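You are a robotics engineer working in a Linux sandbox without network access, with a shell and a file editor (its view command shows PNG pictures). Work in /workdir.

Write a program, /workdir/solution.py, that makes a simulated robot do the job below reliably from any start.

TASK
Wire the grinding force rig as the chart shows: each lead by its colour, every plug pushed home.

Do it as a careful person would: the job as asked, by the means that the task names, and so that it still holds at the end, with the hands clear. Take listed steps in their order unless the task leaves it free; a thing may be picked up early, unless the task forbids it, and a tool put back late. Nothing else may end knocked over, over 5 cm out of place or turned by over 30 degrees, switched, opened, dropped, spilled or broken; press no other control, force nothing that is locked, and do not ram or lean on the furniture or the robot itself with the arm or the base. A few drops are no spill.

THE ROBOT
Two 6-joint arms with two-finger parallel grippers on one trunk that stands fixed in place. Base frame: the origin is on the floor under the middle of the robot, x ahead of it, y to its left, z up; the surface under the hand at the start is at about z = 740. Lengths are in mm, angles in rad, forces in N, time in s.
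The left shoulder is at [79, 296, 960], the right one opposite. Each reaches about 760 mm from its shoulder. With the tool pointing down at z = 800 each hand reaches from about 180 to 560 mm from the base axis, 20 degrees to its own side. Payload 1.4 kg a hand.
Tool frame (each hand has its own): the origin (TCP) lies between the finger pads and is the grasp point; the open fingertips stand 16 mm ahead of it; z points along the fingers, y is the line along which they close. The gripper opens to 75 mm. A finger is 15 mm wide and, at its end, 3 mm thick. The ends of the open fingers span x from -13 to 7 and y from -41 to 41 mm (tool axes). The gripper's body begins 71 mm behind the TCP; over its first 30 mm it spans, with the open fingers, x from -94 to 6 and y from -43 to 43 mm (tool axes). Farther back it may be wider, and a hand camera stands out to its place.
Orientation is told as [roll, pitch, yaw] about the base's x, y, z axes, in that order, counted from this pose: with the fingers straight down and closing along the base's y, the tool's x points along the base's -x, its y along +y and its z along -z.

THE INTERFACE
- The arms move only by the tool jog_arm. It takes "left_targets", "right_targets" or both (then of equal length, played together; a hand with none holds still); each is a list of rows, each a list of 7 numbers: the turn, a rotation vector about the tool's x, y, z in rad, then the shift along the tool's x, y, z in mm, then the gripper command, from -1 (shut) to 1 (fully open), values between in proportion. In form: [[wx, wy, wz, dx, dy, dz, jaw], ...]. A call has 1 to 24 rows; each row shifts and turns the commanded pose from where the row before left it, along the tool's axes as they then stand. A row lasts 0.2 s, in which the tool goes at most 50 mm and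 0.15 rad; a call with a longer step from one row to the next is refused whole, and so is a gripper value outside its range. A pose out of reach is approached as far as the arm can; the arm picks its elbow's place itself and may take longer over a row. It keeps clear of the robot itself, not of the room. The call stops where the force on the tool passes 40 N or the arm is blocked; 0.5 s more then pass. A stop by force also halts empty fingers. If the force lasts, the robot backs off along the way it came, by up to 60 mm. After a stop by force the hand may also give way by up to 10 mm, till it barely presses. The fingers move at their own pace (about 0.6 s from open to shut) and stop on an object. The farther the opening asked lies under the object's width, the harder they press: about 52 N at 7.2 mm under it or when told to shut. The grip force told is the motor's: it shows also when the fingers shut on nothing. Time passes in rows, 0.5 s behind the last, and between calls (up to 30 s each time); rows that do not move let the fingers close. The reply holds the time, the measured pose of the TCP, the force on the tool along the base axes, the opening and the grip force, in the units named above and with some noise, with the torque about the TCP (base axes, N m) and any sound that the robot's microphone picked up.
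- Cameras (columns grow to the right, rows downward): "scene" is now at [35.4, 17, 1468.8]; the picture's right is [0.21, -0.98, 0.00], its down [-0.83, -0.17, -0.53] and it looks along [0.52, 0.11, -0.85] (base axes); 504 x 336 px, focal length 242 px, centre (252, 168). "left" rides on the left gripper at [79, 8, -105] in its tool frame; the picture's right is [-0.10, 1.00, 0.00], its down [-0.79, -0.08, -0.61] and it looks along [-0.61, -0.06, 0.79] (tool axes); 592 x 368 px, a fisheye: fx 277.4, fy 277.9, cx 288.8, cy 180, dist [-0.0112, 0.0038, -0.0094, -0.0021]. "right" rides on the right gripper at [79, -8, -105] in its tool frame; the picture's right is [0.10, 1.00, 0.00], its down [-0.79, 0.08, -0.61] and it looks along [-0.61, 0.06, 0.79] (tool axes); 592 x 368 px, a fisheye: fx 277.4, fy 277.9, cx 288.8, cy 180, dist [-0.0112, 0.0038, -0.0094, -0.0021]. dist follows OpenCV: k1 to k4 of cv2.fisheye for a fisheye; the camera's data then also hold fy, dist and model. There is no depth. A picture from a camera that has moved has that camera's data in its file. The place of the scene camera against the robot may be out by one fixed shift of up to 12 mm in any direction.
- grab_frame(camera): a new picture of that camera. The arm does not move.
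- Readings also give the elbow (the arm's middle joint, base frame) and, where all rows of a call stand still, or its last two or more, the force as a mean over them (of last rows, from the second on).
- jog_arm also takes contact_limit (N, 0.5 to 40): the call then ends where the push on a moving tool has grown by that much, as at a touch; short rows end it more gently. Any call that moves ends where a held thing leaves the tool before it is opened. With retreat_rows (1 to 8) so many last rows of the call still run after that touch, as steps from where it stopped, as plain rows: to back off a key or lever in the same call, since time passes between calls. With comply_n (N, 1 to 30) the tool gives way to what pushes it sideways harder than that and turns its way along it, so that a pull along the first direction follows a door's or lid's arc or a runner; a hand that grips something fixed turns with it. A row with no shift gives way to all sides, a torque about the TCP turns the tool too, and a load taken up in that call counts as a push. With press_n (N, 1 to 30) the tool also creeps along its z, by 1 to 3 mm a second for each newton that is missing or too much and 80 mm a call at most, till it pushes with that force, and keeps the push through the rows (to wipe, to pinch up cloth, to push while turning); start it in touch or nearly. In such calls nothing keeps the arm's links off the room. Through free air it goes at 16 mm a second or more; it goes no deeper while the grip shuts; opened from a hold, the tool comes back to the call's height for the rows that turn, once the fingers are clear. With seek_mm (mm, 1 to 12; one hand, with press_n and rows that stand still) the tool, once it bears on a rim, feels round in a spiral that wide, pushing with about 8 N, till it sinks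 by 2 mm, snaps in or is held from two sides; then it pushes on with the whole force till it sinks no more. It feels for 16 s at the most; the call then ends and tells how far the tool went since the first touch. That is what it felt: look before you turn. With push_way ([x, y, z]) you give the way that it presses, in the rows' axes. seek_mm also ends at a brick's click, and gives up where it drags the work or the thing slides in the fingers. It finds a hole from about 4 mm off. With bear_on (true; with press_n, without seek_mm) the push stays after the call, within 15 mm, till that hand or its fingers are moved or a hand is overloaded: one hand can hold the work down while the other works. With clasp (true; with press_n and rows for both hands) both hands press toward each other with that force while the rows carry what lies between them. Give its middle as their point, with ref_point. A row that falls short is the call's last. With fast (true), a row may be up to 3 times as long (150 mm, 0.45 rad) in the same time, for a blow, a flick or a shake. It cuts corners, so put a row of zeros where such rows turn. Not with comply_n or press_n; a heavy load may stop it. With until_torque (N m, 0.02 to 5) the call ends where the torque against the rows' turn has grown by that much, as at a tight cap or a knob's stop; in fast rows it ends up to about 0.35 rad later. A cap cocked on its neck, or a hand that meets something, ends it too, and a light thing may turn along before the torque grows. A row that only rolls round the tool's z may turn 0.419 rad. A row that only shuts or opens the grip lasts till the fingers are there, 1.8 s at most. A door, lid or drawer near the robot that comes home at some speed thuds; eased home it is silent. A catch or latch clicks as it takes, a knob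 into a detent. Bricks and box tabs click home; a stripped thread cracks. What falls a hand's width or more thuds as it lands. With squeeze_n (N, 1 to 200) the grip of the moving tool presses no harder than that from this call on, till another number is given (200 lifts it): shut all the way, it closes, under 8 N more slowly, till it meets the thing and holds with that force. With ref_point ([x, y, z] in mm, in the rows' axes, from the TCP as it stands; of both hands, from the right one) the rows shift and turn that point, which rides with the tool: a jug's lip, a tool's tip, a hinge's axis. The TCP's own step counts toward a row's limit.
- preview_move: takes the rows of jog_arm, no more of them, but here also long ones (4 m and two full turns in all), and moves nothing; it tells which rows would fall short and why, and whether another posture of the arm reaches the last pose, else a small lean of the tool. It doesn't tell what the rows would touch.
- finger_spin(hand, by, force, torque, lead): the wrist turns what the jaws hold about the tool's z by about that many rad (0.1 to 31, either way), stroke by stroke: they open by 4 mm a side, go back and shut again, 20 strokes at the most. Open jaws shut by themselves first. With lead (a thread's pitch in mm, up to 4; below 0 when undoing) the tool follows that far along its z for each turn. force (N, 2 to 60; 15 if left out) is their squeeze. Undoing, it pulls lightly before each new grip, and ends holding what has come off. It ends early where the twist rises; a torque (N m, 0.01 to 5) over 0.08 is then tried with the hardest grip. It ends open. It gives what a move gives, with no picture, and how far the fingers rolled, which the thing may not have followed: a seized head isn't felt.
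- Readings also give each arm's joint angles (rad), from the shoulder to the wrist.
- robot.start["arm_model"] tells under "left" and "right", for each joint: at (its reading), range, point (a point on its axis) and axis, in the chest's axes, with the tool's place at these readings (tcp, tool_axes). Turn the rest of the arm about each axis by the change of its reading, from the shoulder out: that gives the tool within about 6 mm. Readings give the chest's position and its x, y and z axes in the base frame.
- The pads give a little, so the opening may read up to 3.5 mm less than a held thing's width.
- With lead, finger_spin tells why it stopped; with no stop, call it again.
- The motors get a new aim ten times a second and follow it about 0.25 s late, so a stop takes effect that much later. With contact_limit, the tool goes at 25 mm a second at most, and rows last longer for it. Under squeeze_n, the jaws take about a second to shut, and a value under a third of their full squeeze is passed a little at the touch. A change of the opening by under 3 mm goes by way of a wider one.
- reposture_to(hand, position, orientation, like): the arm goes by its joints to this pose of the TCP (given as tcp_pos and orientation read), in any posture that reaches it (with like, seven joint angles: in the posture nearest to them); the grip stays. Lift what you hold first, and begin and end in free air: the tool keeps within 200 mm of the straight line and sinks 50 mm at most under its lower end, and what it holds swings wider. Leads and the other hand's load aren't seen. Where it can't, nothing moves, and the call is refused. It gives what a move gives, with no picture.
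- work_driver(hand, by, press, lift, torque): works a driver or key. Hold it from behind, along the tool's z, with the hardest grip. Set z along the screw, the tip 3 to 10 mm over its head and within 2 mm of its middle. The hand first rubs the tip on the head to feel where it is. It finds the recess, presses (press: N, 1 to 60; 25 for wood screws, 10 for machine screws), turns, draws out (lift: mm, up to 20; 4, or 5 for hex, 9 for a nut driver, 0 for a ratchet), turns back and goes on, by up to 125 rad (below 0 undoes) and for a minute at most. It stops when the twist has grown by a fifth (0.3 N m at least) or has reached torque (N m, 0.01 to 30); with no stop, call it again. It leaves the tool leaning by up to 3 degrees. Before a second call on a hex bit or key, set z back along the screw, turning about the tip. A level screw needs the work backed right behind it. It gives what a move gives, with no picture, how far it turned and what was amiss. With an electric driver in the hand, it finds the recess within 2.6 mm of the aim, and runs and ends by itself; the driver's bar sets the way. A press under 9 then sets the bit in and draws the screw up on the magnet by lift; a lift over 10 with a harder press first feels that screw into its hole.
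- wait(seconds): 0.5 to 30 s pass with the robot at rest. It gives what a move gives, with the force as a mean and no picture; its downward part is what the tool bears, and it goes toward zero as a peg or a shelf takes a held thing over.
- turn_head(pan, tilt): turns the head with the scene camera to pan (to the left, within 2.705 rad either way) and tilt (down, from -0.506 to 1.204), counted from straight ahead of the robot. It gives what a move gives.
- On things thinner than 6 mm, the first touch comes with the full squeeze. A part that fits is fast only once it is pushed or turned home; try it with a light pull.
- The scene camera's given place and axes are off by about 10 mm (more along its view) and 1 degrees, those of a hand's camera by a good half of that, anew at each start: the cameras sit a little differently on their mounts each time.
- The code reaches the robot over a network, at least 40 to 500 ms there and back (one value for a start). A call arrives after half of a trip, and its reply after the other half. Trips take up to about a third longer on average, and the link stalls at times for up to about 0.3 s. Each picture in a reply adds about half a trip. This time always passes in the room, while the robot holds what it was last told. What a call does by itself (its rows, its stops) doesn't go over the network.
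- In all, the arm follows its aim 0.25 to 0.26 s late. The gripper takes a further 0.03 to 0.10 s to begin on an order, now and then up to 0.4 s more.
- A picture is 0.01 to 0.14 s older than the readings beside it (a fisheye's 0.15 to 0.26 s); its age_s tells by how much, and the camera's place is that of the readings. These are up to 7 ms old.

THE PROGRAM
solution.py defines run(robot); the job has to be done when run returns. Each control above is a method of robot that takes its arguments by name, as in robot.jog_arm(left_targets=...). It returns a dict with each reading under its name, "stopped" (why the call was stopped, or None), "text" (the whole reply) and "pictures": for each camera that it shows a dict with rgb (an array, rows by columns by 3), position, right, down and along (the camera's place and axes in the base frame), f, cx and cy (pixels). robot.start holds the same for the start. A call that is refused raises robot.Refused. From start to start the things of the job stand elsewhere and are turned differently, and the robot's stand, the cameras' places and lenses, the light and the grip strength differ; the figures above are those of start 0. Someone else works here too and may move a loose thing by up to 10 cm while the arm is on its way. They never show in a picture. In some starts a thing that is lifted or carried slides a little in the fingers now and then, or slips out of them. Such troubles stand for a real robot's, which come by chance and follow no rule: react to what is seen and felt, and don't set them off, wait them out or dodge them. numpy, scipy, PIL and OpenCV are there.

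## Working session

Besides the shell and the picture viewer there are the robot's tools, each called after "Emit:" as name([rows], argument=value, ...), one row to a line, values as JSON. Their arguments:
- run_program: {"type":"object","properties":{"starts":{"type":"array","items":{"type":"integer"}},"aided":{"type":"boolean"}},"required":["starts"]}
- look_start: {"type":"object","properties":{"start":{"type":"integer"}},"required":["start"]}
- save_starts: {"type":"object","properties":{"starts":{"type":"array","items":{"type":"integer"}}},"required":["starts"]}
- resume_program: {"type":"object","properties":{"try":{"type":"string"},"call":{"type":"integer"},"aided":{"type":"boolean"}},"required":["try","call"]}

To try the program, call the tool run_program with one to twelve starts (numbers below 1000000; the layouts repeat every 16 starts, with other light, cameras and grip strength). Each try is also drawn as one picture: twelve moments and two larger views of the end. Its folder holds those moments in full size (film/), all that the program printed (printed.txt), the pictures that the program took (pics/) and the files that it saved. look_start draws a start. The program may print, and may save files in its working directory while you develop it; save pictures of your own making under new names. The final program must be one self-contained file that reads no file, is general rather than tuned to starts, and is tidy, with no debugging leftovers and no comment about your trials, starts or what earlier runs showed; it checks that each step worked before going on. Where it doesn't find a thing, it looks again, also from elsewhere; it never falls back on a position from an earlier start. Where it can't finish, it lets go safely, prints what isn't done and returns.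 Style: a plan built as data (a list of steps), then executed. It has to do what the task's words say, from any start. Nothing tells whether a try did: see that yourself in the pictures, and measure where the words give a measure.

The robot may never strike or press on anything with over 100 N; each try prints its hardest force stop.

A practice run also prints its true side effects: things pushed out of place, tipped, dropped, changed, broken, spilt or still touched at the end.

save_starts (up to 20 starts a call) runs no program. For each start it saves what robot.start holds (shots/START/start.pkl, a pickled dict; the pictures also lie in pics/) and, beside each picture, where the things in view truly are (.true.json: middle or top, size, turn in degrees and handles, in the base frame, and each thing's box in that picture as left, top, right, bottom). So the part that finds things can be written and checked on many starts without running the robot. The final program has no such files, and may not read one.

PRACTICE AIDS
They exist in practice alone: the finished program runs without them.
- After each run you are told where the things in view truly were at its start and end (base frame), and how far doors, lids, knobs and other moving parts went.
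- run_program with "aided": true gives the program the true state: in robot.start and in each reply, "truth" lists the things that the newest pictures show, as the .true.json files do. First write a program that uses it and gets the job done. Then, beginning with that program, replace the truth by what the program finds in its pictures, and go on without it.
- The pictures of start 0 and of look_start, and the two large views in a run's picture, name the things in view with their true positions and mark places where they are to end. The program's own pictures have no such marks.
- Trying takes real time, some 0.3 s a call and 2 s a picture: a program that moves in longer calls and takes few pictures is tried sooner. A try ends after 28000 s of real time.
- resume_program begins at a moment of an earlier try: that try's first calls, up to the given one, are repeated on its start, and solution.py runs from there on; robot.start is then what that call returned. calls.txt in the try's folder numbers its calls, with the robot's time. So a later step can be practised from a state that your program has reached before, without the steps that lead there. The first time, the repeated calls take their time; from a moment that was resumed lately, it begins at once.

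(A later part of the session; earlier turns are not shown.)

View /workdir/v/a.png

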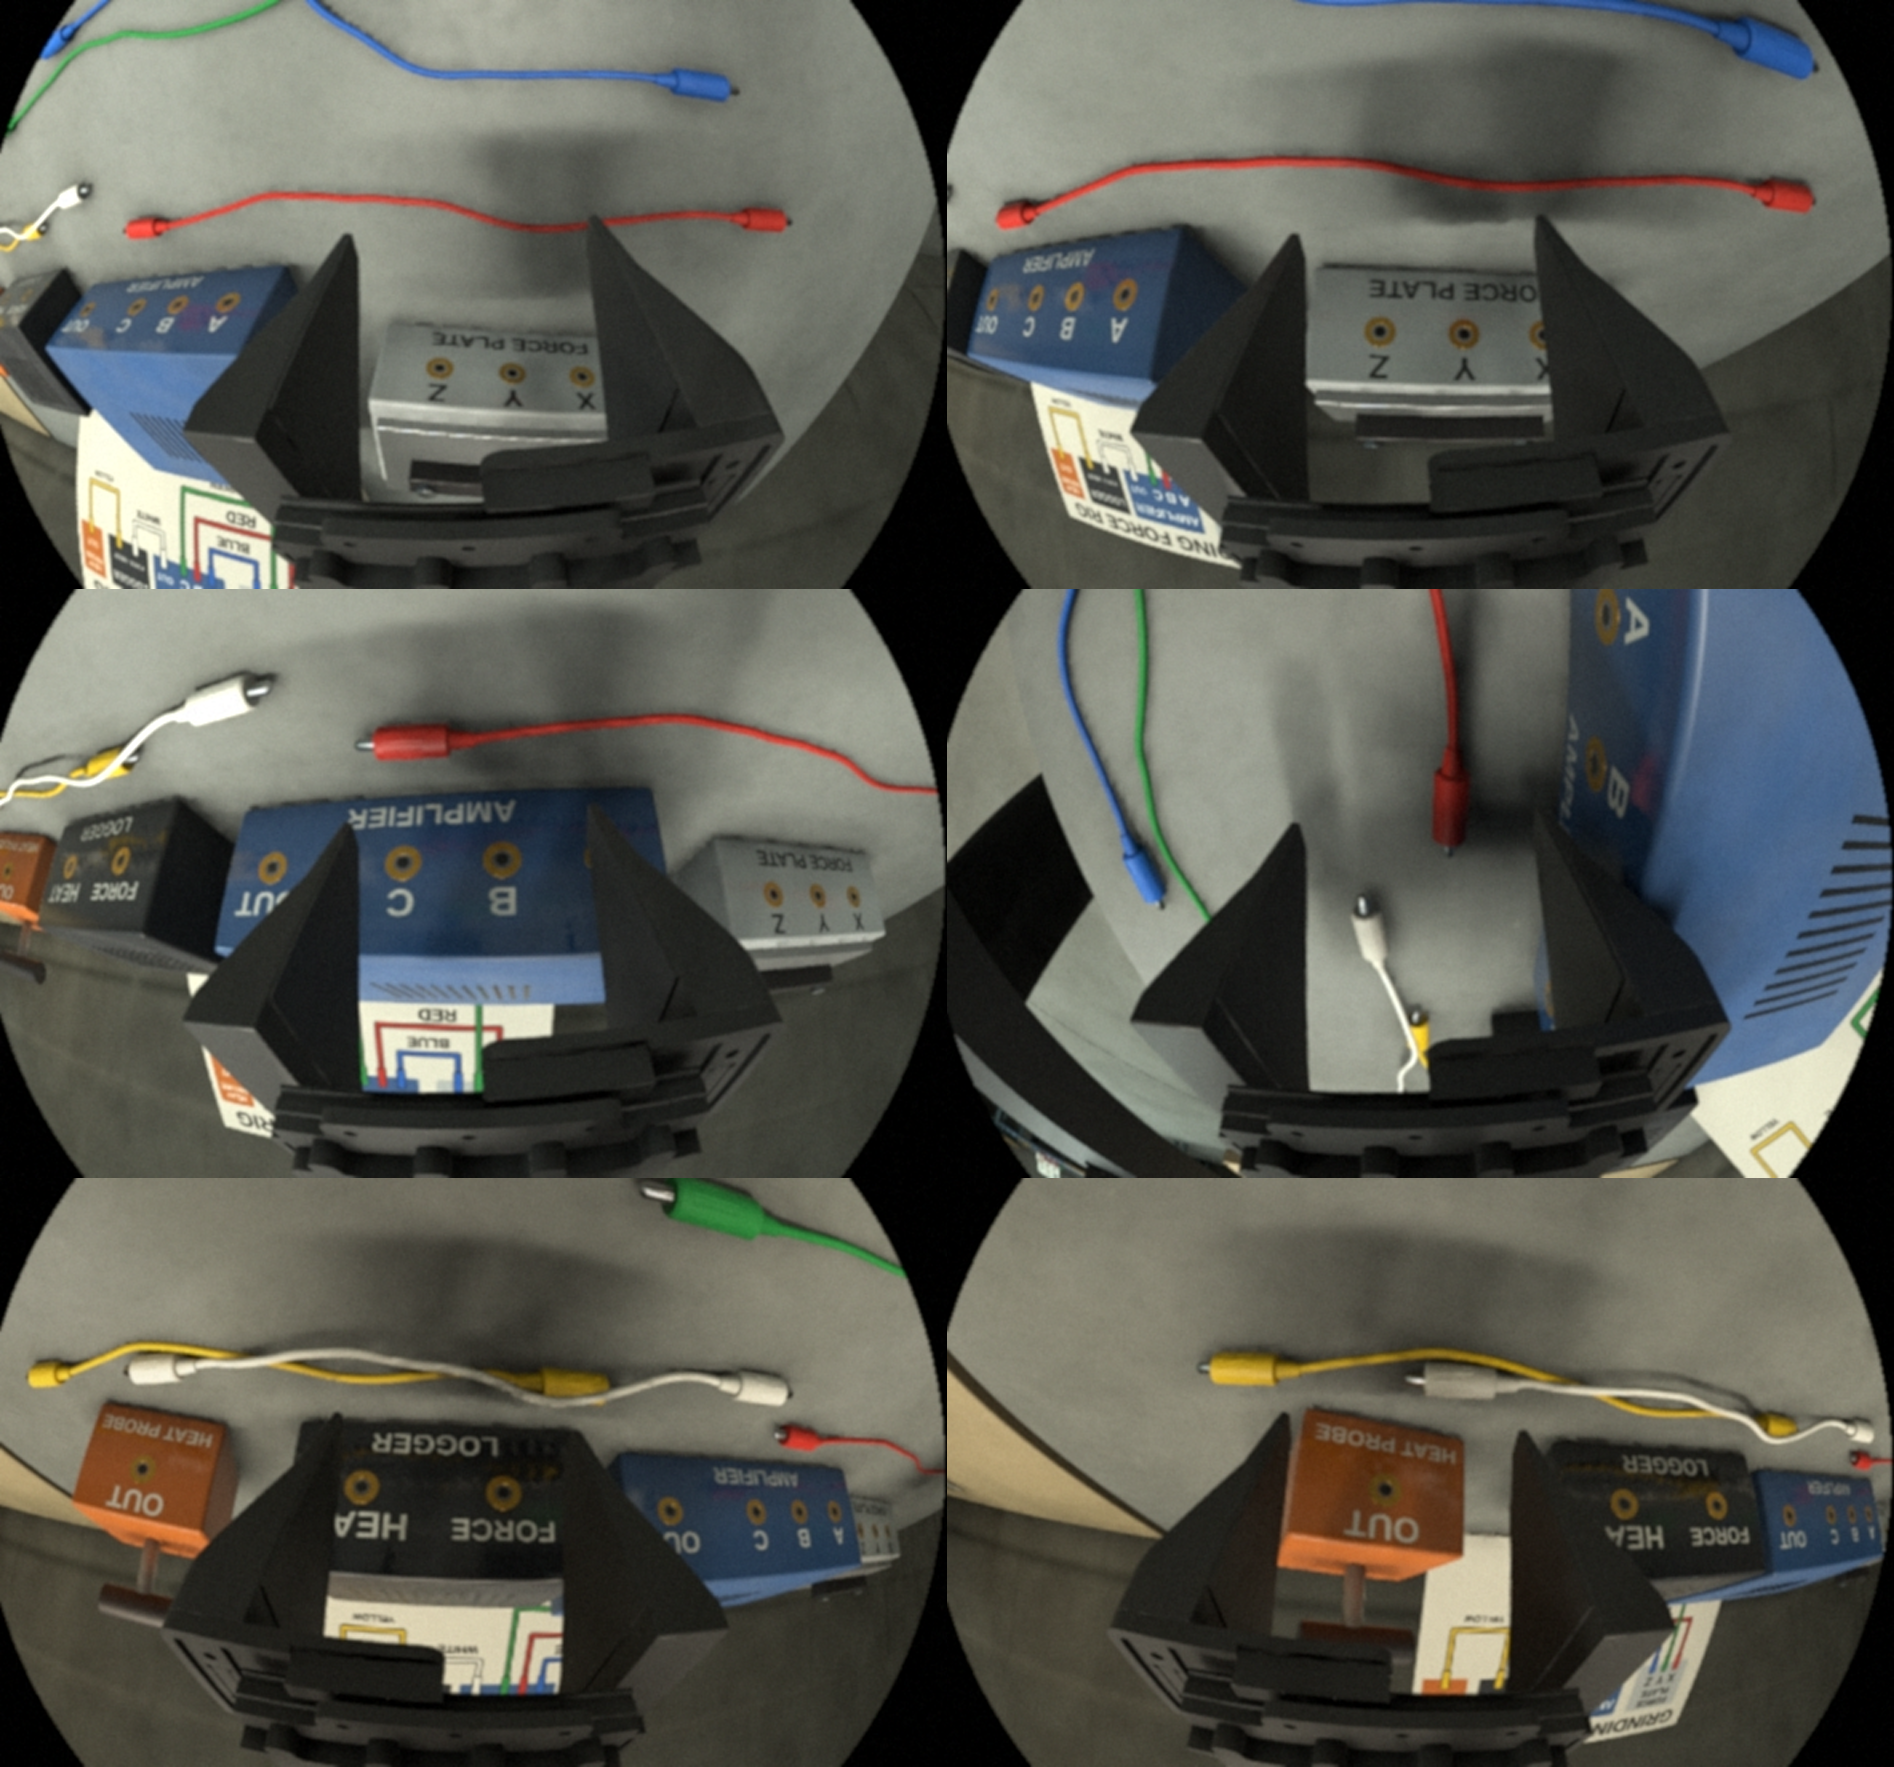

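```bash
cd /workdir; python3 -c "
import json,glob
seen={}
for f in glob.glob('shots/*/pics/*.true.json'):
    for t in json.load(open(f))['things']:
        if 'plug' in t['name'] or 'lead' in t['name']: continue
        seen[t['name']]=t
for t in seen.values(): print(t)
"
cat > lib0.py <<'EOF'
import numpy as np, cv2, pickle, time
from scipy.spatial.transform import Rotation as Rot
np.set_printoptions(precision=2,suppress=True,linewidth=200)
R0=np.diag([-1.,1,-1])
def ori(rpy): return Rot.from_euler('xyz',rpy).as_matrix()@R0
class X:
    def __init__(s,robot):
        s.r=robot; s.last=robot.start; s.cmd={h:s.pose(h) for h in('left','right')}; s.jaw={'left':1,'right':1}; s.log=[]
    def pose(s,h): return np.array(s.last[h+'_tcp_pos']),ori(s.last[h+'_orientation'])
    def rep(s,h,tag=''):
        r=s.last; p,R=s.pose(h); pc,Rc=s.cmd[h]
        print(tag,h[0],'p',p,'e',p-pc,'er',np.degrees(Rot.from_matrix(R@Rc.T).as_rotvec()),'F',r[h+'_force'],'w',r[h+'_width'],r[h+'_grip_force'],'t',r['time'],r['stopped'] or '')
        std=('time','left_','right_','chest','head','left joints','right joints')
        ex=[l for l in r['text'].split('\n') if not l.startswith(std)]
        if ex: print('     ',ex)
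    def go(s,h,p,rpy=None,jaw=None,step=30,tail=0,tag='',**k):
        p0,Ra=s.cmd[h]; Rb=Ra if rpy is None else (ori(rpy) if np.size(rpy)==3 else rpy); p=np.array(p,float)
        if jaw is not None: s.jaw[h]=jaw
        w=Rot.from_matrix(Ra.T@Rb).as_rotvec()
        n=int(max(1,np.ceil(np.linalg.norm(p-p0)/step),np.ceil(np.linalg.norm(w)/0.12)))
        rows=[];R=Ra
        for i in range(n):
            rows.append(list(w/n)+list(R.T@(p-p0)/n)+[s.jaw[h]]); R=R@Rot.from_rotvec(w/n).as_matrix()
        rows+=[[0]*6+[s.jaw[h]]]*tail
        s.last=s.r.jog_arm(**{h+'_targets':rows},**k); s.cmd[h]=(p,Rb); s.rep(h,tag)
        if s.last['stopped']: s.cmd[h]=s.pose(h)
        return s.last
    def by(s,h,d,**k): return s.go(h,s.cmd[h][0]+np.array(d,float),**k)
    def snap(s,c,name):
        r=s.r.grab_frame(camera=c); pic=r['pictures'][c]
        s.log.append((name,c,pic,{k:v for k,v in s.last.items() if k not in('pictures',)},r.get('truth')))
        cv2.imwrite(name+'.png',pic['rgb'][:,:,::-1]); pickle.dump(s.log,open('log.pkl','wb'))
        return pic
EOF
cat > e.py <<'EOF'
def run(robot):
    x=X(robot)
    x.go('right',[300,-400,1000],[0,0,0])
    x.go('left',[420,370,850],[0,-0.3,0])
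    x.go('left',[440,370,800],[0,-0.3,0],tail=2); x.snap('left','a0')
    for d in ([0,1,0],[0,-1,0],[0,0,1],[0,0,-1],[1,0,0],[-1,0,0]):
        for i in range(5): x.by('left',np.array(d)*1.5,tag=str(d))
    i=1
    for p,rpy in [([440,400,800],[0,-0.5,0]),([440,300,800],[0,-0.5,0]),([440,220,800],[0,-0.3,0]),([420,160,800],[0,-0.3,0]),([380,160,830],[0,-0.5,0]),([400,100,830],[0,-0.5,0.3]),([400,200,830],[0,-0.5,-0.4]),([400,300,830],[0.2,-0.4,-0.6]),([380,130,860],[0,0,0]),([380,300,860],[0,0,0]),([350,300,860],[0,-0.3,0]),([400,20,820],[0,-0.5,0]),([400,250,820],[0,-0.3,0.7])]:
        x.go('left',p,rpy,tail=2); x.snap('left',f'a{i}'); i+=1
    x.go('left',[300,450,950],[0,0,0])
    for p,rpy in [([400,-250,850],[0,-0.3,0]),([440,-250,800],[0,-0.5,0]),([440,-170,800],[0,-0.5,0]),([440,-80,800],[0,-0.3,0]),([420,10,800],[0,-0.5,0]),([380,-80,850],[0,0,0]),([400,-150,830],[0,-0.5,0.5]),([400,-100,830],[0,-0.5,-0.5]),([350,-150,860],[0,-0.3,0])]:
        x.go('right',p,rpy,tail=2); x.snap('right',f'a{i}'); i+=1
EOF
cat lib0.py e.py > solution.py
```

```text
{'name': 'force plate', 'centre': [579.0, 374.0, 789.0], 'size': [170.0, 110.0, 99.0], 'yaw': -110.0, 'tilt': 0, 'foot_top_z': [740.0, 839.0], 'box': [290, 184, 380, 275]}
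{'name': 'logger', 'centre': [576.0, -83.0, 782.0], 'size': [150.0, 120.0, 85.0], 'yaw': -87.0, 'tilt': 0, 'foot_top_z': [740.0, 825.0], 'box': [89, 200, 174, 282]}
{'name': 'amplifier', 'centre': [603.0, 77.0, 782.0], 'size': [220.0, 180.0, 85.0], 'yaw': -87.0, 'tilt': 0, 'foot_top_z': [740.0, 825.0], 'box': [221, 184, 321, 284]}
```

Emit:
run_program(starts=[0])

```text
start 0: the program ran to its end; ended at 79 s after 79 calls; force stops 0; side effects: none; picture: runs/003_start0/film.png
truly, at the start (base frame, mm): red lead middle [459.0, 341.0, 742.0]; red plug middle [459.0, 546.0, 746.0], turned 0.0 degrees; red plug middle [459.0, 136.0, 746.0], turned 0.0 degrees; green lead middle [328.0, 187.0, 742.0]; green plug middle [307.0, 390.0, 746.0], turned 4.0 degrees; green plug middle [345.0, -16.0, 746.0], turned 6.0 degrees; blue lead middle [339.0, 290.0, 744.0]; blue plug middle [382.0, 482.0, 746.0], turned 0.0 degrees; blue plug middle [305.0, 99.0, 746.0], turned 6.0 degrees; white lead middle [439.0, -79.0, 750.0]; white plug middle [423.0, 65.0, 746.0], turned 6.0 degrees; white plug middle [454.0, -223.0, 747.0], turned 5.0 degrees; yellow lead middle [452.0, -172.0, 742.0]; yellow plug middle [447.0, -27.0, 746.0], turned 2.0 degrees; yellow plug middle [458.0, -317.0, 746.0], turned 2.0 degrees; amplifier middle [593.0, 143.0, 782.0], turned -86.0 degrees
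truly, at the end (base frame, mm): red lead middle [459.0, 341.0, 742.0]; red plug middle [459.0, 546.0, 746.0], turned 0.0 degrees; red plug middle [459.0, 136.0, 746.0], turned 0.0 degrees; green lead middle [328.0, 187.0, 742.0]; green plug middle [307.0, 390.0, 746.0], turned 4.0 degrees; green plug middle [345.0, -16.0, 746.0], turned 6.0 degrees; blue lead middle [339.0, 290.0, 744.0]; blue plug middle [382.0, 482.0, 746.0], turned 0.0 degrees; blue plug middle [305.0, 99.0, 746.0], turned 6.0 degrees; white lead middle [439.0, -79.0, 750.0]; white plug middle [423.0, 65.0, 746.0], turned 6.0 degrees; white plug middle [454.0, -223.0, 747.0], turned 5.0 degrees; yellow lead middle [452.0, -172.0, 742.0]; yellow plug middle [447.0, -27.0, 746.0], turned 2.0 degrees; yellow plug middle [458.0, -317.0, 746.0], turned 2.0 degrees; logger middle [558.0, -77.0, 782.0], turned -84.0 degrees
e [-0.9  0.4 -2.2] er [ 0.11  0.63 -0.31] F [3.6, 0.7, -0.7] w 75.0 0.1 t 30.3 
 l p [437.9 399.6 796.6] e [-2.1 -0.4 -3.4] er [0.1  0.86 0.28] F [2.4, -1.3, -0.7] w 75.0 0.1 t 31.6 
 l p [438.7 298.  795.4] e [-1.3 -2.  -4.6] er [ 0.    0.86 -0.52] F [1.8, -0.4, -0.9] w 75.0 0.2 t 33.6 
 l p [437.4 219.3 800.8] e [-2.6 -0.7  0.8] er [-0.11 -0.11 -0.55] F [0.0, -0.5, -0.5] w 75.0 0.1 t 35.3 
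 l p [419.3 160.2 800.5] e [-0.7  0.2  0.5] er [-0.27 -0.17 -0.26] F [0.1, -0.5, 0.2] w 75.0 0.1 t 37.0 
 l p [379.5 160.5 829.1] e [-0.5  0.5 -0.9] er [ 0.1   0.23 -0.06] F [1.6, -0.5, 0.3] w 75.0 0.0 t 38.5 
 l p [399.2 101.8 830.8] e [-0.8  1.8  0.8] er [-0.02  0.05 -0.52] F [-1.9, 1.7, 0.8] w 75.0 0.0 t 40.2 
 l p [398.5 199.3 828.2] e [-1.5 -0.7 -1.8] er [0.25 0.08 0.11] F [1.4, -1.0, -0.8] w 75.0 0.2 t 42.5 
 l p [403.6 298.9 829.6] e [ 3.6 -1.1 -0.4] er [-0.05 -0.45  0.15] F [0.7, -1.7, -1.1] w 75.0 0.0 t 44.5 
 l p [379.9 133.5 863.9] e [-0.1  3.5  3.9] er [ 0.23 -0.29 -0.23] F [-1.7, 1.5, -0.6] w 75.0 0.0 t 46.8 
 l p [380.4 301.  858.6] e [ 0.4  1.  -1.4] er [0.57 0.57 0.4 ] F [2.3, -0.3, -0.2] w 75.0 0.0 t 49.1 
 l p [350.2 299.5 858.9] e [ 0.2 -0.5 -1.1] er [0.27 0.29 0.31] F [1.2, 0.7, 0.1] w 75.0 0.2 t 50.8 
 l p [398.2  19.9 822.2] e [-1.8 -0.1  2.2] er [-0.25  0.   -0.42] F [-1.9, 1.6, 0.2] w 75.0 0.0 t 53.9 
 l p [401.4 250.2 817.6] e [ 1.4  0.2 -2.4] er [ 0.65  0.17 -0.21] F [0.6, -0.5, -0.1] w 75.0 0.0 t 56.6 
 l p [298.8 449.9 949.4] e [-1.2 -0.1 -0.6] er [ 0.29 -0.11  0.23] F [-2.0, -1.3, -0.6] w 75.0 0.1 t 59.2 
 r p [ 401.7 -249.6  854.5] e [1.7 0.4 4.5] er [ 0.38 -0.4   0.23] F [-0.6, -1.2, 1.1] w 75.0 0.1 t 61.8 
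 r p [ 443.7 -247.3  805.4] e [3.7 2.7 5.4] er [ 0.65 -0.46 -0.1 ] F [-0.1, 0.2, 1.4] w 75.0 0.0 t 63.5 
 r p [ 440.8 -170.   802.2] e [0.8 0.  2.2] er [ 0.45 -0.23  0.36] F [-1.9, -0.4, 0.4] w 75.0 0.1 t 65.2 
 r p [442.6 -82.8 803.2] e [ 2.6 -2.8  3.2] er [-0.11 -0.69  0.25] F [-2.5, -1.2, 0.1] w 75.0 0.0 t 66.9 
 r p [418.2  10.  803.9] e [-1.8  0.   3.9] er [0.45 0.23 0.65] F [-1.7, -0.8, 0.2] w 75.0 0.0 t 68.8 
 r p [377.7 -80.6 846.2] e [-2.3 -0.6 -3.8] er [-0.69  0.4  -0.11] F [-0.9, 0.2, -1.0] w 75.0 0.1 t 71.0 
 r p [ 400.7 -149.3  827.3] e [ 0.7  0.7 -2.7] er [-0.41  0.43 -0.43] F [0.7, 0.8, 0.0] w 75.0 0.0 t 73.3 
 r p [ 399.1 -100.4  831.2] e [-0.9 -0.4  1.2] er [0.3  0.03 0.25] F [-1.1, -0.7, -0.1] w 75.0 0.0 t 76.2 
 r p [ 352.5 -149.4  859.1] e [ 2.5  0.6 -0.9] er [-0.22 -0.29 -0.47] F [1.9, 1.7, 0.1] w 75.0 0.2 t 78.4
```

```bash
cd /workdir; head -34 runs/003_start0/printed.txt | cut -c1-120
```

```text
 r p [ 296.8 -401.6  999.3] e [-3.2 -1.6 -0.7] er [-0.52 -0.11 -0.29] F [-2.1, 2.5, -2.0] w 75.0 0.0 t 3.0 
 l p [422.7 371.3 854.3] e [2.7 1.3 4.3] er [ 0.49 -0.57 -0.07] F [-2.0, -1.3, 0.6] w 75.0 0.0 t 5.2 
 l p [437.9 370.7 800. ] e [-2.1  0.7  0. ] er [ 0.27  0.29 -0.32] F [-1.8, -0.8, -0.5] w 75.0 0.0 t 6.5 
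[0, 1, 0] l p [437.6 371.4 800. ] e [-2.4 -0.1  0. ] er [ 0.33  0.29 -0.19] F [-2.3, -0.1, 0.4] w 75.0 0.1 t 7.5 
[0, 1, 0] l p [437.5 372.3 800.4] e [-2.5 -0.7  0.4] er [ 0.33  0.17 -0.13] F [-1.5, 0.6, 0.1] w 75.0 0.1 t 8.2 
[0, 1, 0] l p [438.1 373.  800.6] e [-1.9 -1.5  0.6] er [ 0.27  0.06 -0.09] F [-1.5, 0.0, -0.6] w 75.0 0.0 t 9.0 
[0, 1, 0] l p [438.  374.1 800.5] e [-2.  -1.9  0.5] er [ 0.27  0.06 -0.09] F [-1.1, -0.1, -0.8] w 75.0 0.0 t 9.8 
[0, 1, 0] l p [438.6 376.3 800.8] e [-1.4 -1.2  0.8] er [ 0.38 -0.   -0.05] F [-1.9, -0.9, 0.6] w 75.0 0.0 t 10.6 
[0, -1, 0] l p [438.6 376.1 800.9] e [-1.4  0.1  0.9] er [ 0.38 -0.   -0.05] F [-0.6, 0.1, 0.2] w 75.0 0.1 t 11.4 
[0, -1, 0] l p [438.8 375.8 801. ] e [-1.2  1.3  1. ] er [ 0.38 -0.   -0.05] F [-0.4, -1.2, 0.6] w 75.0 0.1 t 12.2 
[0, -1, 0] l p [439.  374.7 800.9] e [-1.   1.7  0.9] er [ 0.38 -0.   -0.28] F [-1.1, -0.1, 0.7] w 75.0 0.1 t 12.9 
[0, -1, 0] l p [439.4 373.9 801.1] e [-0.6  2.4  1.1] er [ 0.38 -0.   -0.28] F [-0.1, 0.1, -0.6] w 75.0 0.0 t 13.7 
[0, -1, 0] l p [439.4 371.9 800.8] e [-0.6  1.9  0.8] er [ 0.27 -0.   -0.43] F [-2.0, 0.2, -0.1] w 75.0 0.1 t 14.5 
[0, 0, 1] l p [439.5 371.8 801.1] e [-0.5  1.8 -0.4] er [ 0.27 -0.   -0.43] F [0.0, 0.6, -0.2] w 75.0 0.0 t 15.3 
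[0, 0, 1] l p [438.6 371.5 801.2] e [-1.4  1.5 -1.8] er [ 0.27  0.17 -0.43] F [0.0, -0.9, 0.5] w 75.0 0.1 t 16.1 
[0, 0, 1] l p [438.4 371.4 801.3] e [-1.6  1.4 -3.2] er [ 0.17  0.29 -0.47] F [-0.9, -0.5, -0.5] w 75.0 0.0 t 16.9 
[0, 0, 1] l p [438.  371.5 801.3] e [-2.   1.5 -4.7] er [ 0.17  0.4  -0.47] F [-0.2, 0.5, -0.3] w 75.0 0.1 t 17.8 
[0, 0, 1] l p [435.9 371.2 802. ] e [-4.1  1.2 -5.5] er [ 0.11  0.8  -0.37] F [0.6, 0.4, -2.0] w 75.0 0.1 t 18.5 
[0, 0, -1] l p [436.  370.8 801.9] e [-4.   0.8 -4.1] er [ 0.11  0.8  -0.37] F [0.1, 0.6, -0.8] w 75.0 0.1 t 19.3 
[0, 0, -1] l p [436.1 370.9 801.8] e [-3.9  0.9 -2.7] er [ 0.11  0.8  -0.37] F [-0.1, 0.7, -0.4] w 75.0 0.1 t 20.1 
[0, 0, -1] l p [437.1 371.1 801.8] e [-2.9  1.1 -1.2] er [ 0.11  0.57 -0.37] F [0.9, -0.2, -0.5] w 75.0 0.0 t 20.9 
[0, 0, -1] l p [437.6 370.7 801.7] e [-2.4  0.7  0.2] er [ 0.17  0.52 -0.35] F [-1.9, -0.4, -0.1] w 75.0 0.1 t 21.7 
[0, 0, -1] l p [439.5 371.3 802. ] e [-0.5  1.3  2. ] er [ 0.27 -0.   -0.32] F [0.6, -0.6, 0.8] w 75.0 0.1 t 22.4 
[1, 0, 0] l p [439.5 371.3 801.7] e [-2.   1.3  1.7] er [ 0.16  0.11 -0.35] F [-1.7, 0.2, 1.0] w 75.0 0.0 t 23.2 
[1, 0, 0] l p [440.8 371.7 802.3] e [-2.2  1.7  2.3] er [ 0.27 -0.12 -0.32] F [-2.3, 0.0, -0.6] w 75.0 0.0 t 24.0 
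[1, 0, 0] l p [442.3 371.6 801.6] e [-2.2  1.6  1.6] er [ 0.27 -0.12 -0.32] F [-1.6, 0.3, -1.0] w 75.0 0.0 t 24.8 
[1, 0, 0] l p [444.  371.5 801.2] e [-2.   1.5  1.2] er [ 0.27 -0.23 -0.32] F [-1.7, 0.2, -0.8] w 75.0 0.1 t 25.6 
[1, 0, 0] l p [446.7 372.2 802.5] e [-0.8  2.2  2.5] er [ 0.27 -0.4  -0.32] F [-2.7, 0.1, 0.5] w 75.0 0.0 t 26.4 
[-1, 0, 0] l p [446.8 371.8 802.7] e [0.8 1.8 2.7] er [ 0.27 -0.52 -0.32] F [0.6, 0.1, 0.0] w 75.0 0.0 t 27.1 
[-1, 0, 0] l p [446.6 371.4 802.5] e [2.1 1.4 2.5] er [ 0.27 -0.4  -0.32] F [1.2, 0.1, 0.6] w 75.0 0.0 t 27.9 
[-1, 0, 0] l p [444.4 371.2 800.9] e [1.4 1.2 0.9] er [ 0.16 -0.12 -0.35] F [1.5, 1.1, -0.1] w 75.0 0.0 t 28.7 
[-1, 0, 0] l p [441.8 370.6 799.5] e [ 0.3  0.6 -0.5] er [ 0.22  0.17 -0.33] F [2.8, 0.4, 0.2] w 75.0 0.0 t 29.5 
[-1, 0, 0] l p [439.1 370.4 797.8] e [-0.9  0.4 -2.2] er [ 0.11  0.63 -0.31] F [3.6, 0.7, -0.7] w 75.0 0.1 t 30.3 
 l p [437.9 399.6 796.6] e [-2.1 -0.4 -3.4] er [0.1  0.86 0.28] F [2.4, -1.3, -0.7] w 75.0 0.1 t 31.6 
```

```bash
cd /workdir; cat > k0.py <<'EOF'
import numpy as np,pickle
from scipy.spatial.transform import Rotation as Rot
np.set_printoptions(precision=2,suppress=True,linewidth=200)
R0=np.diag([-1.,1,-1])
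def ori(rpy): return Rot.from_euler('xyz',rpy).as_matrix()@R0
J=[0,1,3,4,5,6]
class Kin:
    def __init__(s,start,h):
        m=start['arm_model'][h]; c=np.array(start['chest position'])
        s.at=np.array(m['at'])[J]; s.pt=np.array(m['point'])[J]+c; a=np.array(m['axis'])[J]; s.ax=a/np.linalg.norm(a,axis=1)[:,None]
        s.p=np.array(m['tcp'])+c; s.R=Rot.from_matrix(np.array(m['tool_axes']).T).as_matrix(); s.rng=np.array(m['range'])[J]
    def fk(s,q):
        R=np.eye(3);t=np.zeros(3);A=[];P=[]
        for j in range(6):
            A.append(R@s.ax[j]);P.append(R@s.pt[j]+t)
            Q=Rot.from_rotvec(s.ax[j]*(q[j]-s.at[j])).as_matrix()
            t=t+R@(s.pt[j]-Q@s.pt[j]);R=R@Q
        p=R@s.p+t;A=np.array(A);P=np.array(P)
        return p,R@s.R,np.vstack([np.cross(A,p-P).T,A.T])
    def ik(s,p,R,q):
        q=np.array(q,float)
        for i in range(30):
            a,B,Jm=s.fk(q); e=np.r_[p-a,Rot.from_matrix(R@B.T).as_rotvec()]
            W=np.array([1,1,1,200,200,200.])
            d=np.linalg.solve((Jm*W[:,None]).T@(Jm*W[:,None])+np.eye(6)*10,(Jm*W[:,None]).T@(e*W))
            q+=d*min(1,0.3/(abs(d).max()+1e-9))
            if abs(d).max()<1e-6:break
        return q
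EOF
python3 -c "
from k0 import *
st=pickle.load(open('shots/0/start.pkl','rb'))
L=pickle.load(open('runs/003_start0/log.pkl','rb'))
for n,c,pic,r,_ in L[::3]:
    k=Kin(st,c); q=np.array(r[c+'_joint angles'])[J]; p,R,_=k.fk(q)
    Rm=ori(r[c+'_orientation']);pm=np.array(r[c+'_tcp_pos'])
    C=np.array([pic['right'],pic['down'],pic['along']]).T
    print(n,p-pm,np.degrees(Rot.from_matrix(R@Rm.T).as_rotvec()),Rm.T@(pic['position']-pm),np.degrees(Rot.from_matrix(Rm.T@C).as_rotvec()),pic['age_s'])
import re
k=Kin(st,'left');q=k.at
for l in open('runs/003_start0/printed.txt').read().split('\n')[2:46]:
    v=[np.array(x.split(),float) for x in re.findall(r' (?:p|e|er) \[([^\]]*)\]',l)]
    if len(v)<3:continue
    p,e,er=v
    q=k.ik(p,ori([0,-.3,0]),q); Jm=k.fk(q)[2]
    print(l[:10],np.linalg.solve(Jm,np.r_[e,np.radians(er)])*1000)
"
cd runs/003_start0; python3 -c "
import cv2,numpy as np,glob
ims=[cv2.imread(f'a{i}.png')[::-1,::-1] for i in [1,3,4,5,7,9,13,15,17,19,20,21]]
cv2.imwrite('/workdir/v/a.png',np.vstack([np.hstack(ims[i:i+3]) for i in (0,3,6,9)]))
"
```

```text
a0 [ 0.06 -0.52  0.29] [-0.02 -0.06  0.04] [  79.05    7.08 -104.57] [-28.53 -31.4   91.7 ] 0.24
a3 [-0.09 -0.52 -0.16] [ 0.01 -0.02  0.01] [  79.18    7.13 -104.49] [-28.58 -31.33  91.66] 0.216
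a6 [-0.   -0.35  0.39] [-0.06 -0.02 -0.01] [  78.87    7.15 -104.71] [-28.47 -31.41  91.67] 0.231
a9 [ 0.05 -0.7  -0.01] [-0.05 -0.03 -0.  ] [  78.51    7.2  -104.47] [-28.49 -31.4   91.7 ] 0.226
a12 [-0.06 -0.44  0.17] [-0.05  0.1  -0.12] [  78.75    7.38 -104.59] [-28.39 -31.38  91.75] 0.217
a15 [ 0.16 -0.1   0.08] [ 0.02 -0.   -0.09] [  79.32   -6.8  -104.8 ] [-30.58 -27.78  81.08] 0.194
a18 [ 0.1  -0.17  0.1 ] [-0.05  0.01  0.06] [  79.44   -7.02 -104.91] [-30.58 -27.7   81.05] 0.186
a21 [0.17 0.47 0.39] [ 0.11 -0.12  0.04] [  79.82   -7.32 -104.88] [-30.71 -27.76  81.1 ] 0.191
 l p [437. [-0.43 -3.09  4.41  3.17  3.59 -7.39]
[0, 1, 0]  [ 2.01 -4.66  7.03  1.68  5.95 -3.18]
[0, 1, 0]  [ 3.34 -7.66 10.29 -0.78  6.27 -0.78]
[0, 1, 0]  [ 5.09 -7.95 10.07 -2.11  5.64  1.97]
[0, 1, 0]  [ 6.05 -8.31 11.15 -2.91  5.92  2.89]
[0, 1, 0]  [ 5.28 -7.73  8.95 -2.69  7.5   2.34]
[0, -1, 0] [ 1.93 -7.1   7.41 -1.59  6.52 -0.87]
[0, -1, 0] [-1.06 -5.93  4.99 -0.16  5.66 -3.74]
[0, -1, 0] [-2.06 -4.8   3.58  0.41  4.21 -8.55]
[0, -1, 0] [ -3.65  -3.57   0.6    2.26   3.75 -10.08]
[0, -1, 0] [ -3.26  -2.95   0.98   1.73   1.3  -11.66]
[0, 0, 1]  [ -2.95  -0.08   2.09  -2.27   1.39 -11.37]
[0, 0, 1]  [ -2.37   2.08   4.95  -4.4    2.09 -10.98]
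[0, 0, 1]  [ -2.83   6.15   4.77  -5.87   0.5  -11.7 ]
[0, 0, 1]  [ -3.13   9.61   6.17  -8.81   0.76 -12.09]
[0, 0, 1]  [ -3.25   9.68   9.08  -4.82   1.52 -10.63]
[0, 0, -1] [-2.15  6.65  7.2   0.03  1.82 -9.57]
[0, 0, -1] [-2.36  3.93  4.82  5.15  1.76 -9.77]
[0, 0, -1] [-2.72  1.05  2.73  6.17  0.93 -9.89]
[0, 0, -1] [-1.03 -1.49  0.22 10.08  2.34 -8.18]
[0, 0, -1] [-1.62 -5.65 -0.39  5.62  2.33 -8.25]
[1, 0, 0]  [-3.07 -8.01  4.61  5.3   0.3  -9.7 ]
[1, 0, 0]  [ -3.67 -12.67   9.95   0.33   1.36 -10.1 ]
[1, 0, 0]  [ -3.39 -11.21  11.02  -2.21   1.44  -9.84]
[1, 0, 0]  [ -3.18 -11.11  13.12  -6.3    1.16  -9.53]
[1, 0, 0]  [ -4.6  -11.8    8.49  -3.83   0.22 -10.73]
[-1, 0, 0] [-2.98 -8.98  3.17 -3.48  0.32 -9.07]
[-1, 0, 0] [-1.17 -3.36 -5.44  1.47  1.23 -7.45]
[-1, 0, 0] [-1.45  1.35 -6.27  2.78  0.05 -7.93]
[-1, 0, 0] [ 0.44  3.95 -4.46  3.06  2.59 -6.35]
[-1, 0, 0] [ 0.21  9.63 -6.64  7.79  2.25 -6.13]
 l p [437. [ 2.17 10.45 -2.81  6.01  7.37  5.18]
 l p [438. [ 5.19 16.8  -6.84  5.04 -1.22 -3.69]
 l p [437. [  2.42 -10.89  14.3   -6.11  -3.48  -6.46]
 l p [419. [-1.38 -6.63  9.05 -7.44 -4.79 -4.81]
 l p [379. [-0.78  2.91 -0.43  1.69 -0.54 -1.76]
 l p [399. [ -3.41  -6.85   7.19  -1.58  -3.93 -12.02]
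 l p [398. [ 5.1   1.78  5.57 -4.26  5.61  5.68]
 l p [403. [ 2.86  6.91 -6.68 -8.08  0.81  5.48]
 l p [379. [ -5.79 -14.51   3.4    6.98   3.13 -11.12]
 l p [380. [ 2.45 11.91 -9.52  7.52 12.32  6.06]
 l p [350. [ 4.76  7.13 -3.47  1.41  7.5   8.33]
 l p [398. [  1.44 -10.9    9.45  -2.33  -4.6   -5.06]
 l p [401. [ 4.22 13.08 -7.8  -0.8  10.47 -2.63]
```

View /workdir/v/a.png

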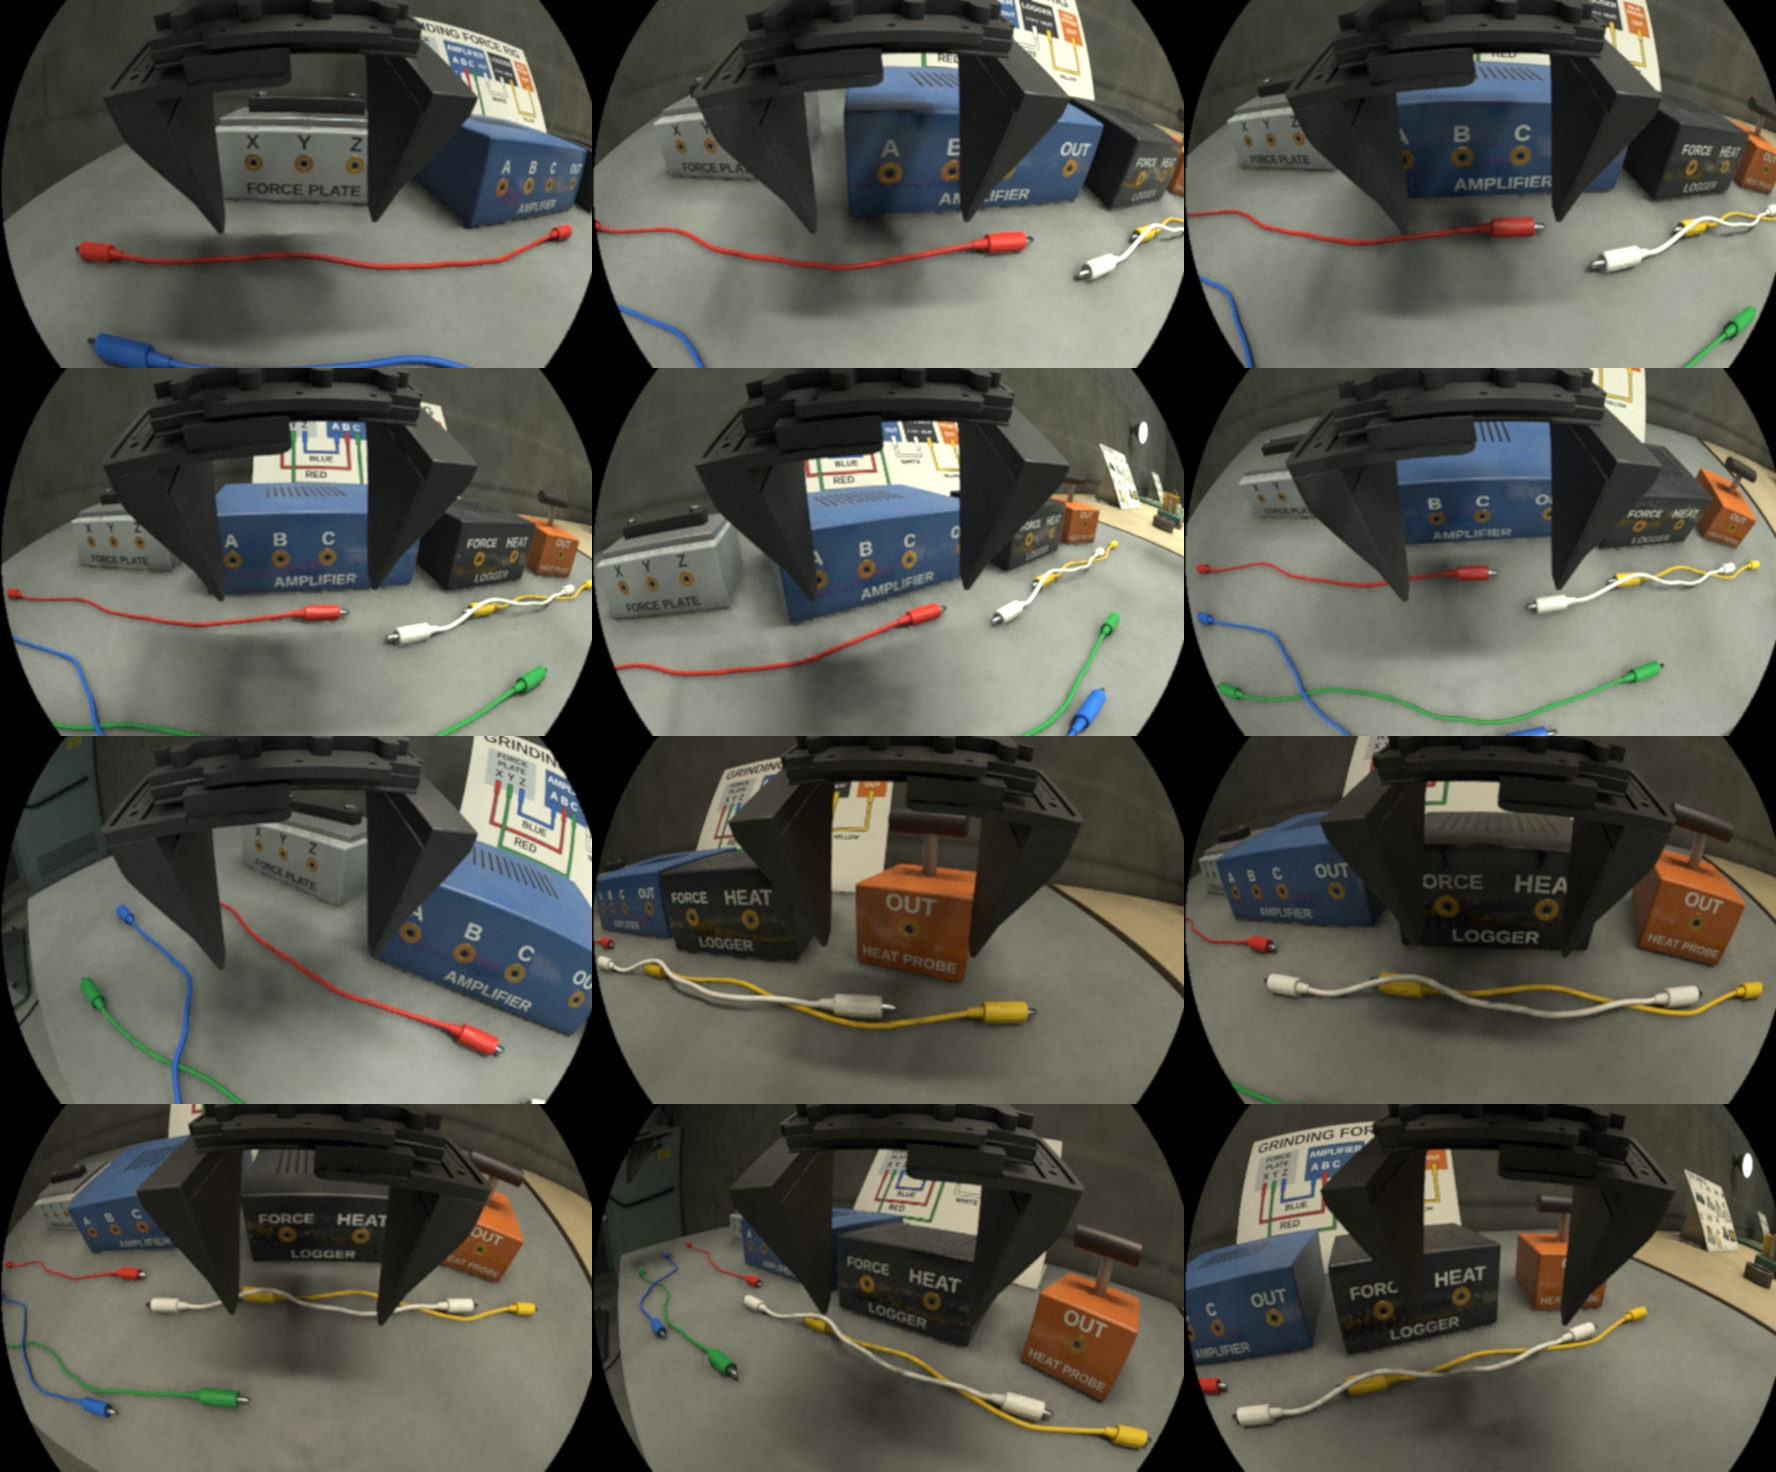

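```bash
cd /workdir; cat > c0.py <<'EOF'
from k0 import *
import cv2
def camR(pic):
    return Rot.from_matrix(np.array([pic['right'],pic['down'],pic['along']]).T).as_matrix()
def proj(pic,Pc):
    Pc=np.asarray(Pc,float)
    if 'dist' not in pic: return np.stack([pic['f']*Pc[...,0]/Pc[...,2]+pic['cx'],pic['f']*Pc[...,1]/Pc[...,2]+pic['cy']],-1)
    r=np.hypot(Pc[...,0],Pc[...,1])+1e-9; t=np.arctan2(r,Pc[...,2]); k=pic['dist']; t2=t*t
    d=t*(1+t2*(k[0]+t2*(k[1]+t2*(k[2]+t2*k[3]))))
    return np.stack([pic['f']*d*Pc[...,0]/r+pic['cx'],pic['fy']*d*Pc[...,1]/r+pic['cy']],-1)
def ray(pic,uv):
    uv=np.asarray(uv,float)
    x=(uv[...,0]-pic['cx'])/pic['f'];y=(uv[...,1]-pic['cy'])/pic.get('fy',pic['f'])
    if 'dist' not in pic:
        v=np.stack([x,y,np.ones_like(x)],-1);return v/np.linalg.norm(v,axis=-1,keepdims=True)
    d=np.hypot(x,y)+1e-12;t=d.copy();k=pic['dist']
    for i in range(8):
        t2=t*t;t=d/(1+t2*(k[0]+t2*(k[1]+t2*(k[2]+t2*k[3]))))
    return np.stack([np.sin(t)*x/d,np.sin(t)*y/d,np.cos(t)],-1)
def rect(pic,o,u,v,ur,vr,s=2,pose=None):
    pos,R=pose or (pic['position'],camR(pic))
    U,V=np.meshgrid(np.arange(ur[0],ur[1],1/s),np.arange(vr[0],vr[1],1/s))
    P=np.array(o)+U[...,None]*np.array(u)+V[...,None]*np.array(v)
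    m=proj(pic,(P-pos)@R).astype(np.float32)
    return cv2.remap(pic['rgb'],m[...,0],m[...,1],cv2.INTER_CUBIC)
def face(c,yaw,depth):
    a=np.radians(yaw+90);n=np.array([np.cos(a),np.sin(a),0]);return np.r_[c,740]-n*depth/2,np.array([n[1],-n[0],0]),n
EOF
python3 -c "
from c0 import *
L=pickle.load(open('runs/003_start0/log.pkl','rb'))
rows=[]
for (c,yaw,d),ids in [(([593,143],-86,180),[3,5,7,12]),(([558,-77],-84,120),[15,17,19,20]),(([554,-262],-104,80),[14,15,20,16]),(([575,390],-95,110),[0,1,5,7])]:
    o,u,n=face(c,yaw,d)
    rows.append(np.hstack([rect(L[i][2],o,u,[0,0,-1],(-120,120),(-100,10)) for i in ids]))
cv2.imwrite('v/a.png',np.vstack(rows)[:,:,::-1])
"
```

```text
(no output)
```

View /workdir/v/a.png

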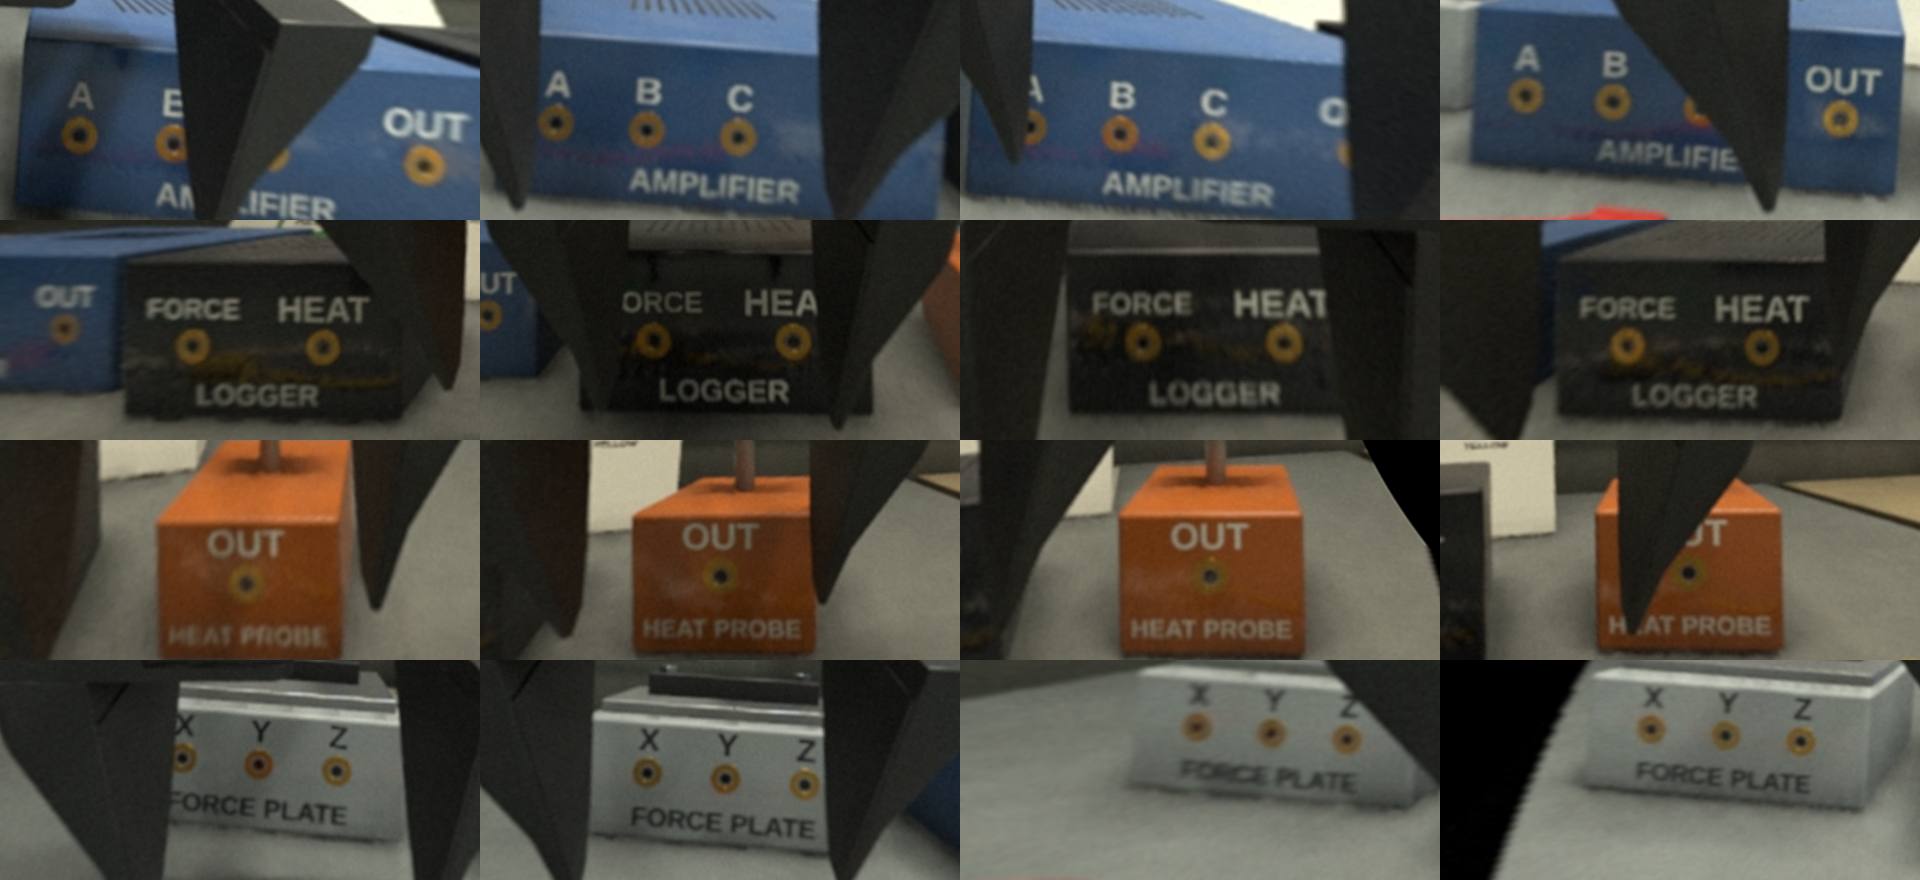

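```bash
cd /workdir; cat > d0.py <<'EOF'
from c0 import *
def disc(a,b,s):
    n=int(b*s+2);y,x=np.mgrid[-n:n+1,-n:n+1];r=np.hypot(x,y)/s
    k=np.clip((b-r)*s+.5,0,1)*(np.clip((r-a)*s+.5,0,1) if a>0 else 1);return (k/k.sum()).astype(np.float32)
def rings(im,s):
    f=im.astype(np.float32)
    H,Rg,O=[cv2.filter2D(f,-1,disc(a,b,s)) for a,b in((0,2.5),(5,8),(10.5,12))]
    V=np.sqrt(np.maximum(cv2.filter2D(f*f,-1,disc(5,8,s))-Rg*Rg,0).sum(2))
    yel=lambda c:np.minimum(c[...,0],c[...,1]*1.5)-c[...,2]
    sc=(yel(Rg)-yel(H))/(Rg[...,0]+20)-0.5*V/(Rg[...,0]+20)
    sc=np.minimum(sc,2*np.linalg.norm(Rg-O,axis=2)/(Rg[...,0]+20)+0.1)
    return sc,H,Rg,O
if __name__=='__main__':
    L=pickle.load(open('runs/003_start0/log.pkl','rb'))
    out=[];obs=[]
    dev=[(([575,390],-95,110),[-45,0,45]),(([593,143],-86,180),[-80,-35,10,80]),(([558,-77],-84,120),[-35,35]),(([554,-262],-104,80),[0])]
    for i,(nm,c,pic,r,_) in enumerate(L):
        for di,((cc,yaw,d),us) in enumerate(dev):
            o,u,n=face(cc,yaw,d)
            for k,uu in enumerate(us):
                P=o+u*uu+[0,0,40]; dv=P-pic['position']
                if np.linalg.norm(dv)>330 or dv@n/np.linalg.norm(dv)<0.55: continue
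                im=rect(pic,P,u,[0,0,-1],(-35,35),(-35,35))
                sc,H,Rg,O=rings(im,2); sc[:28]=sc[-28:]=0; sc[:,:28]=sc[:,-28:]=0
                y,x=np.unravel_index(sc.argmax(),sc.shape)
                if sc.max()<0.2: continue
                Q=P+u*(x/2-35)-np.array([0,0,y/2-35])
                t=rect(pic,Q,u,[0,0,-1],(-15,15),(-15,15),4).copy()
                cv2.putText(t,f'{i} {di}{k} {sc.max():.2f}',(0,10),0,0.4,(255,255,255))
                out.append(t); obs.append((i,di,k,Q,u))
    pickle.dump(obs,open('v/obs.pkl','wb'))
    while len(out)%15: out.append(out[0]*0)
    cv2.imwrite('v/a.png',np.vstack([np.hstack(out[i:i+15]) for i in range(0,len(out),15)])[:,:,::-1])
EOF
python3 d0.py
```

```text
(no output)
```

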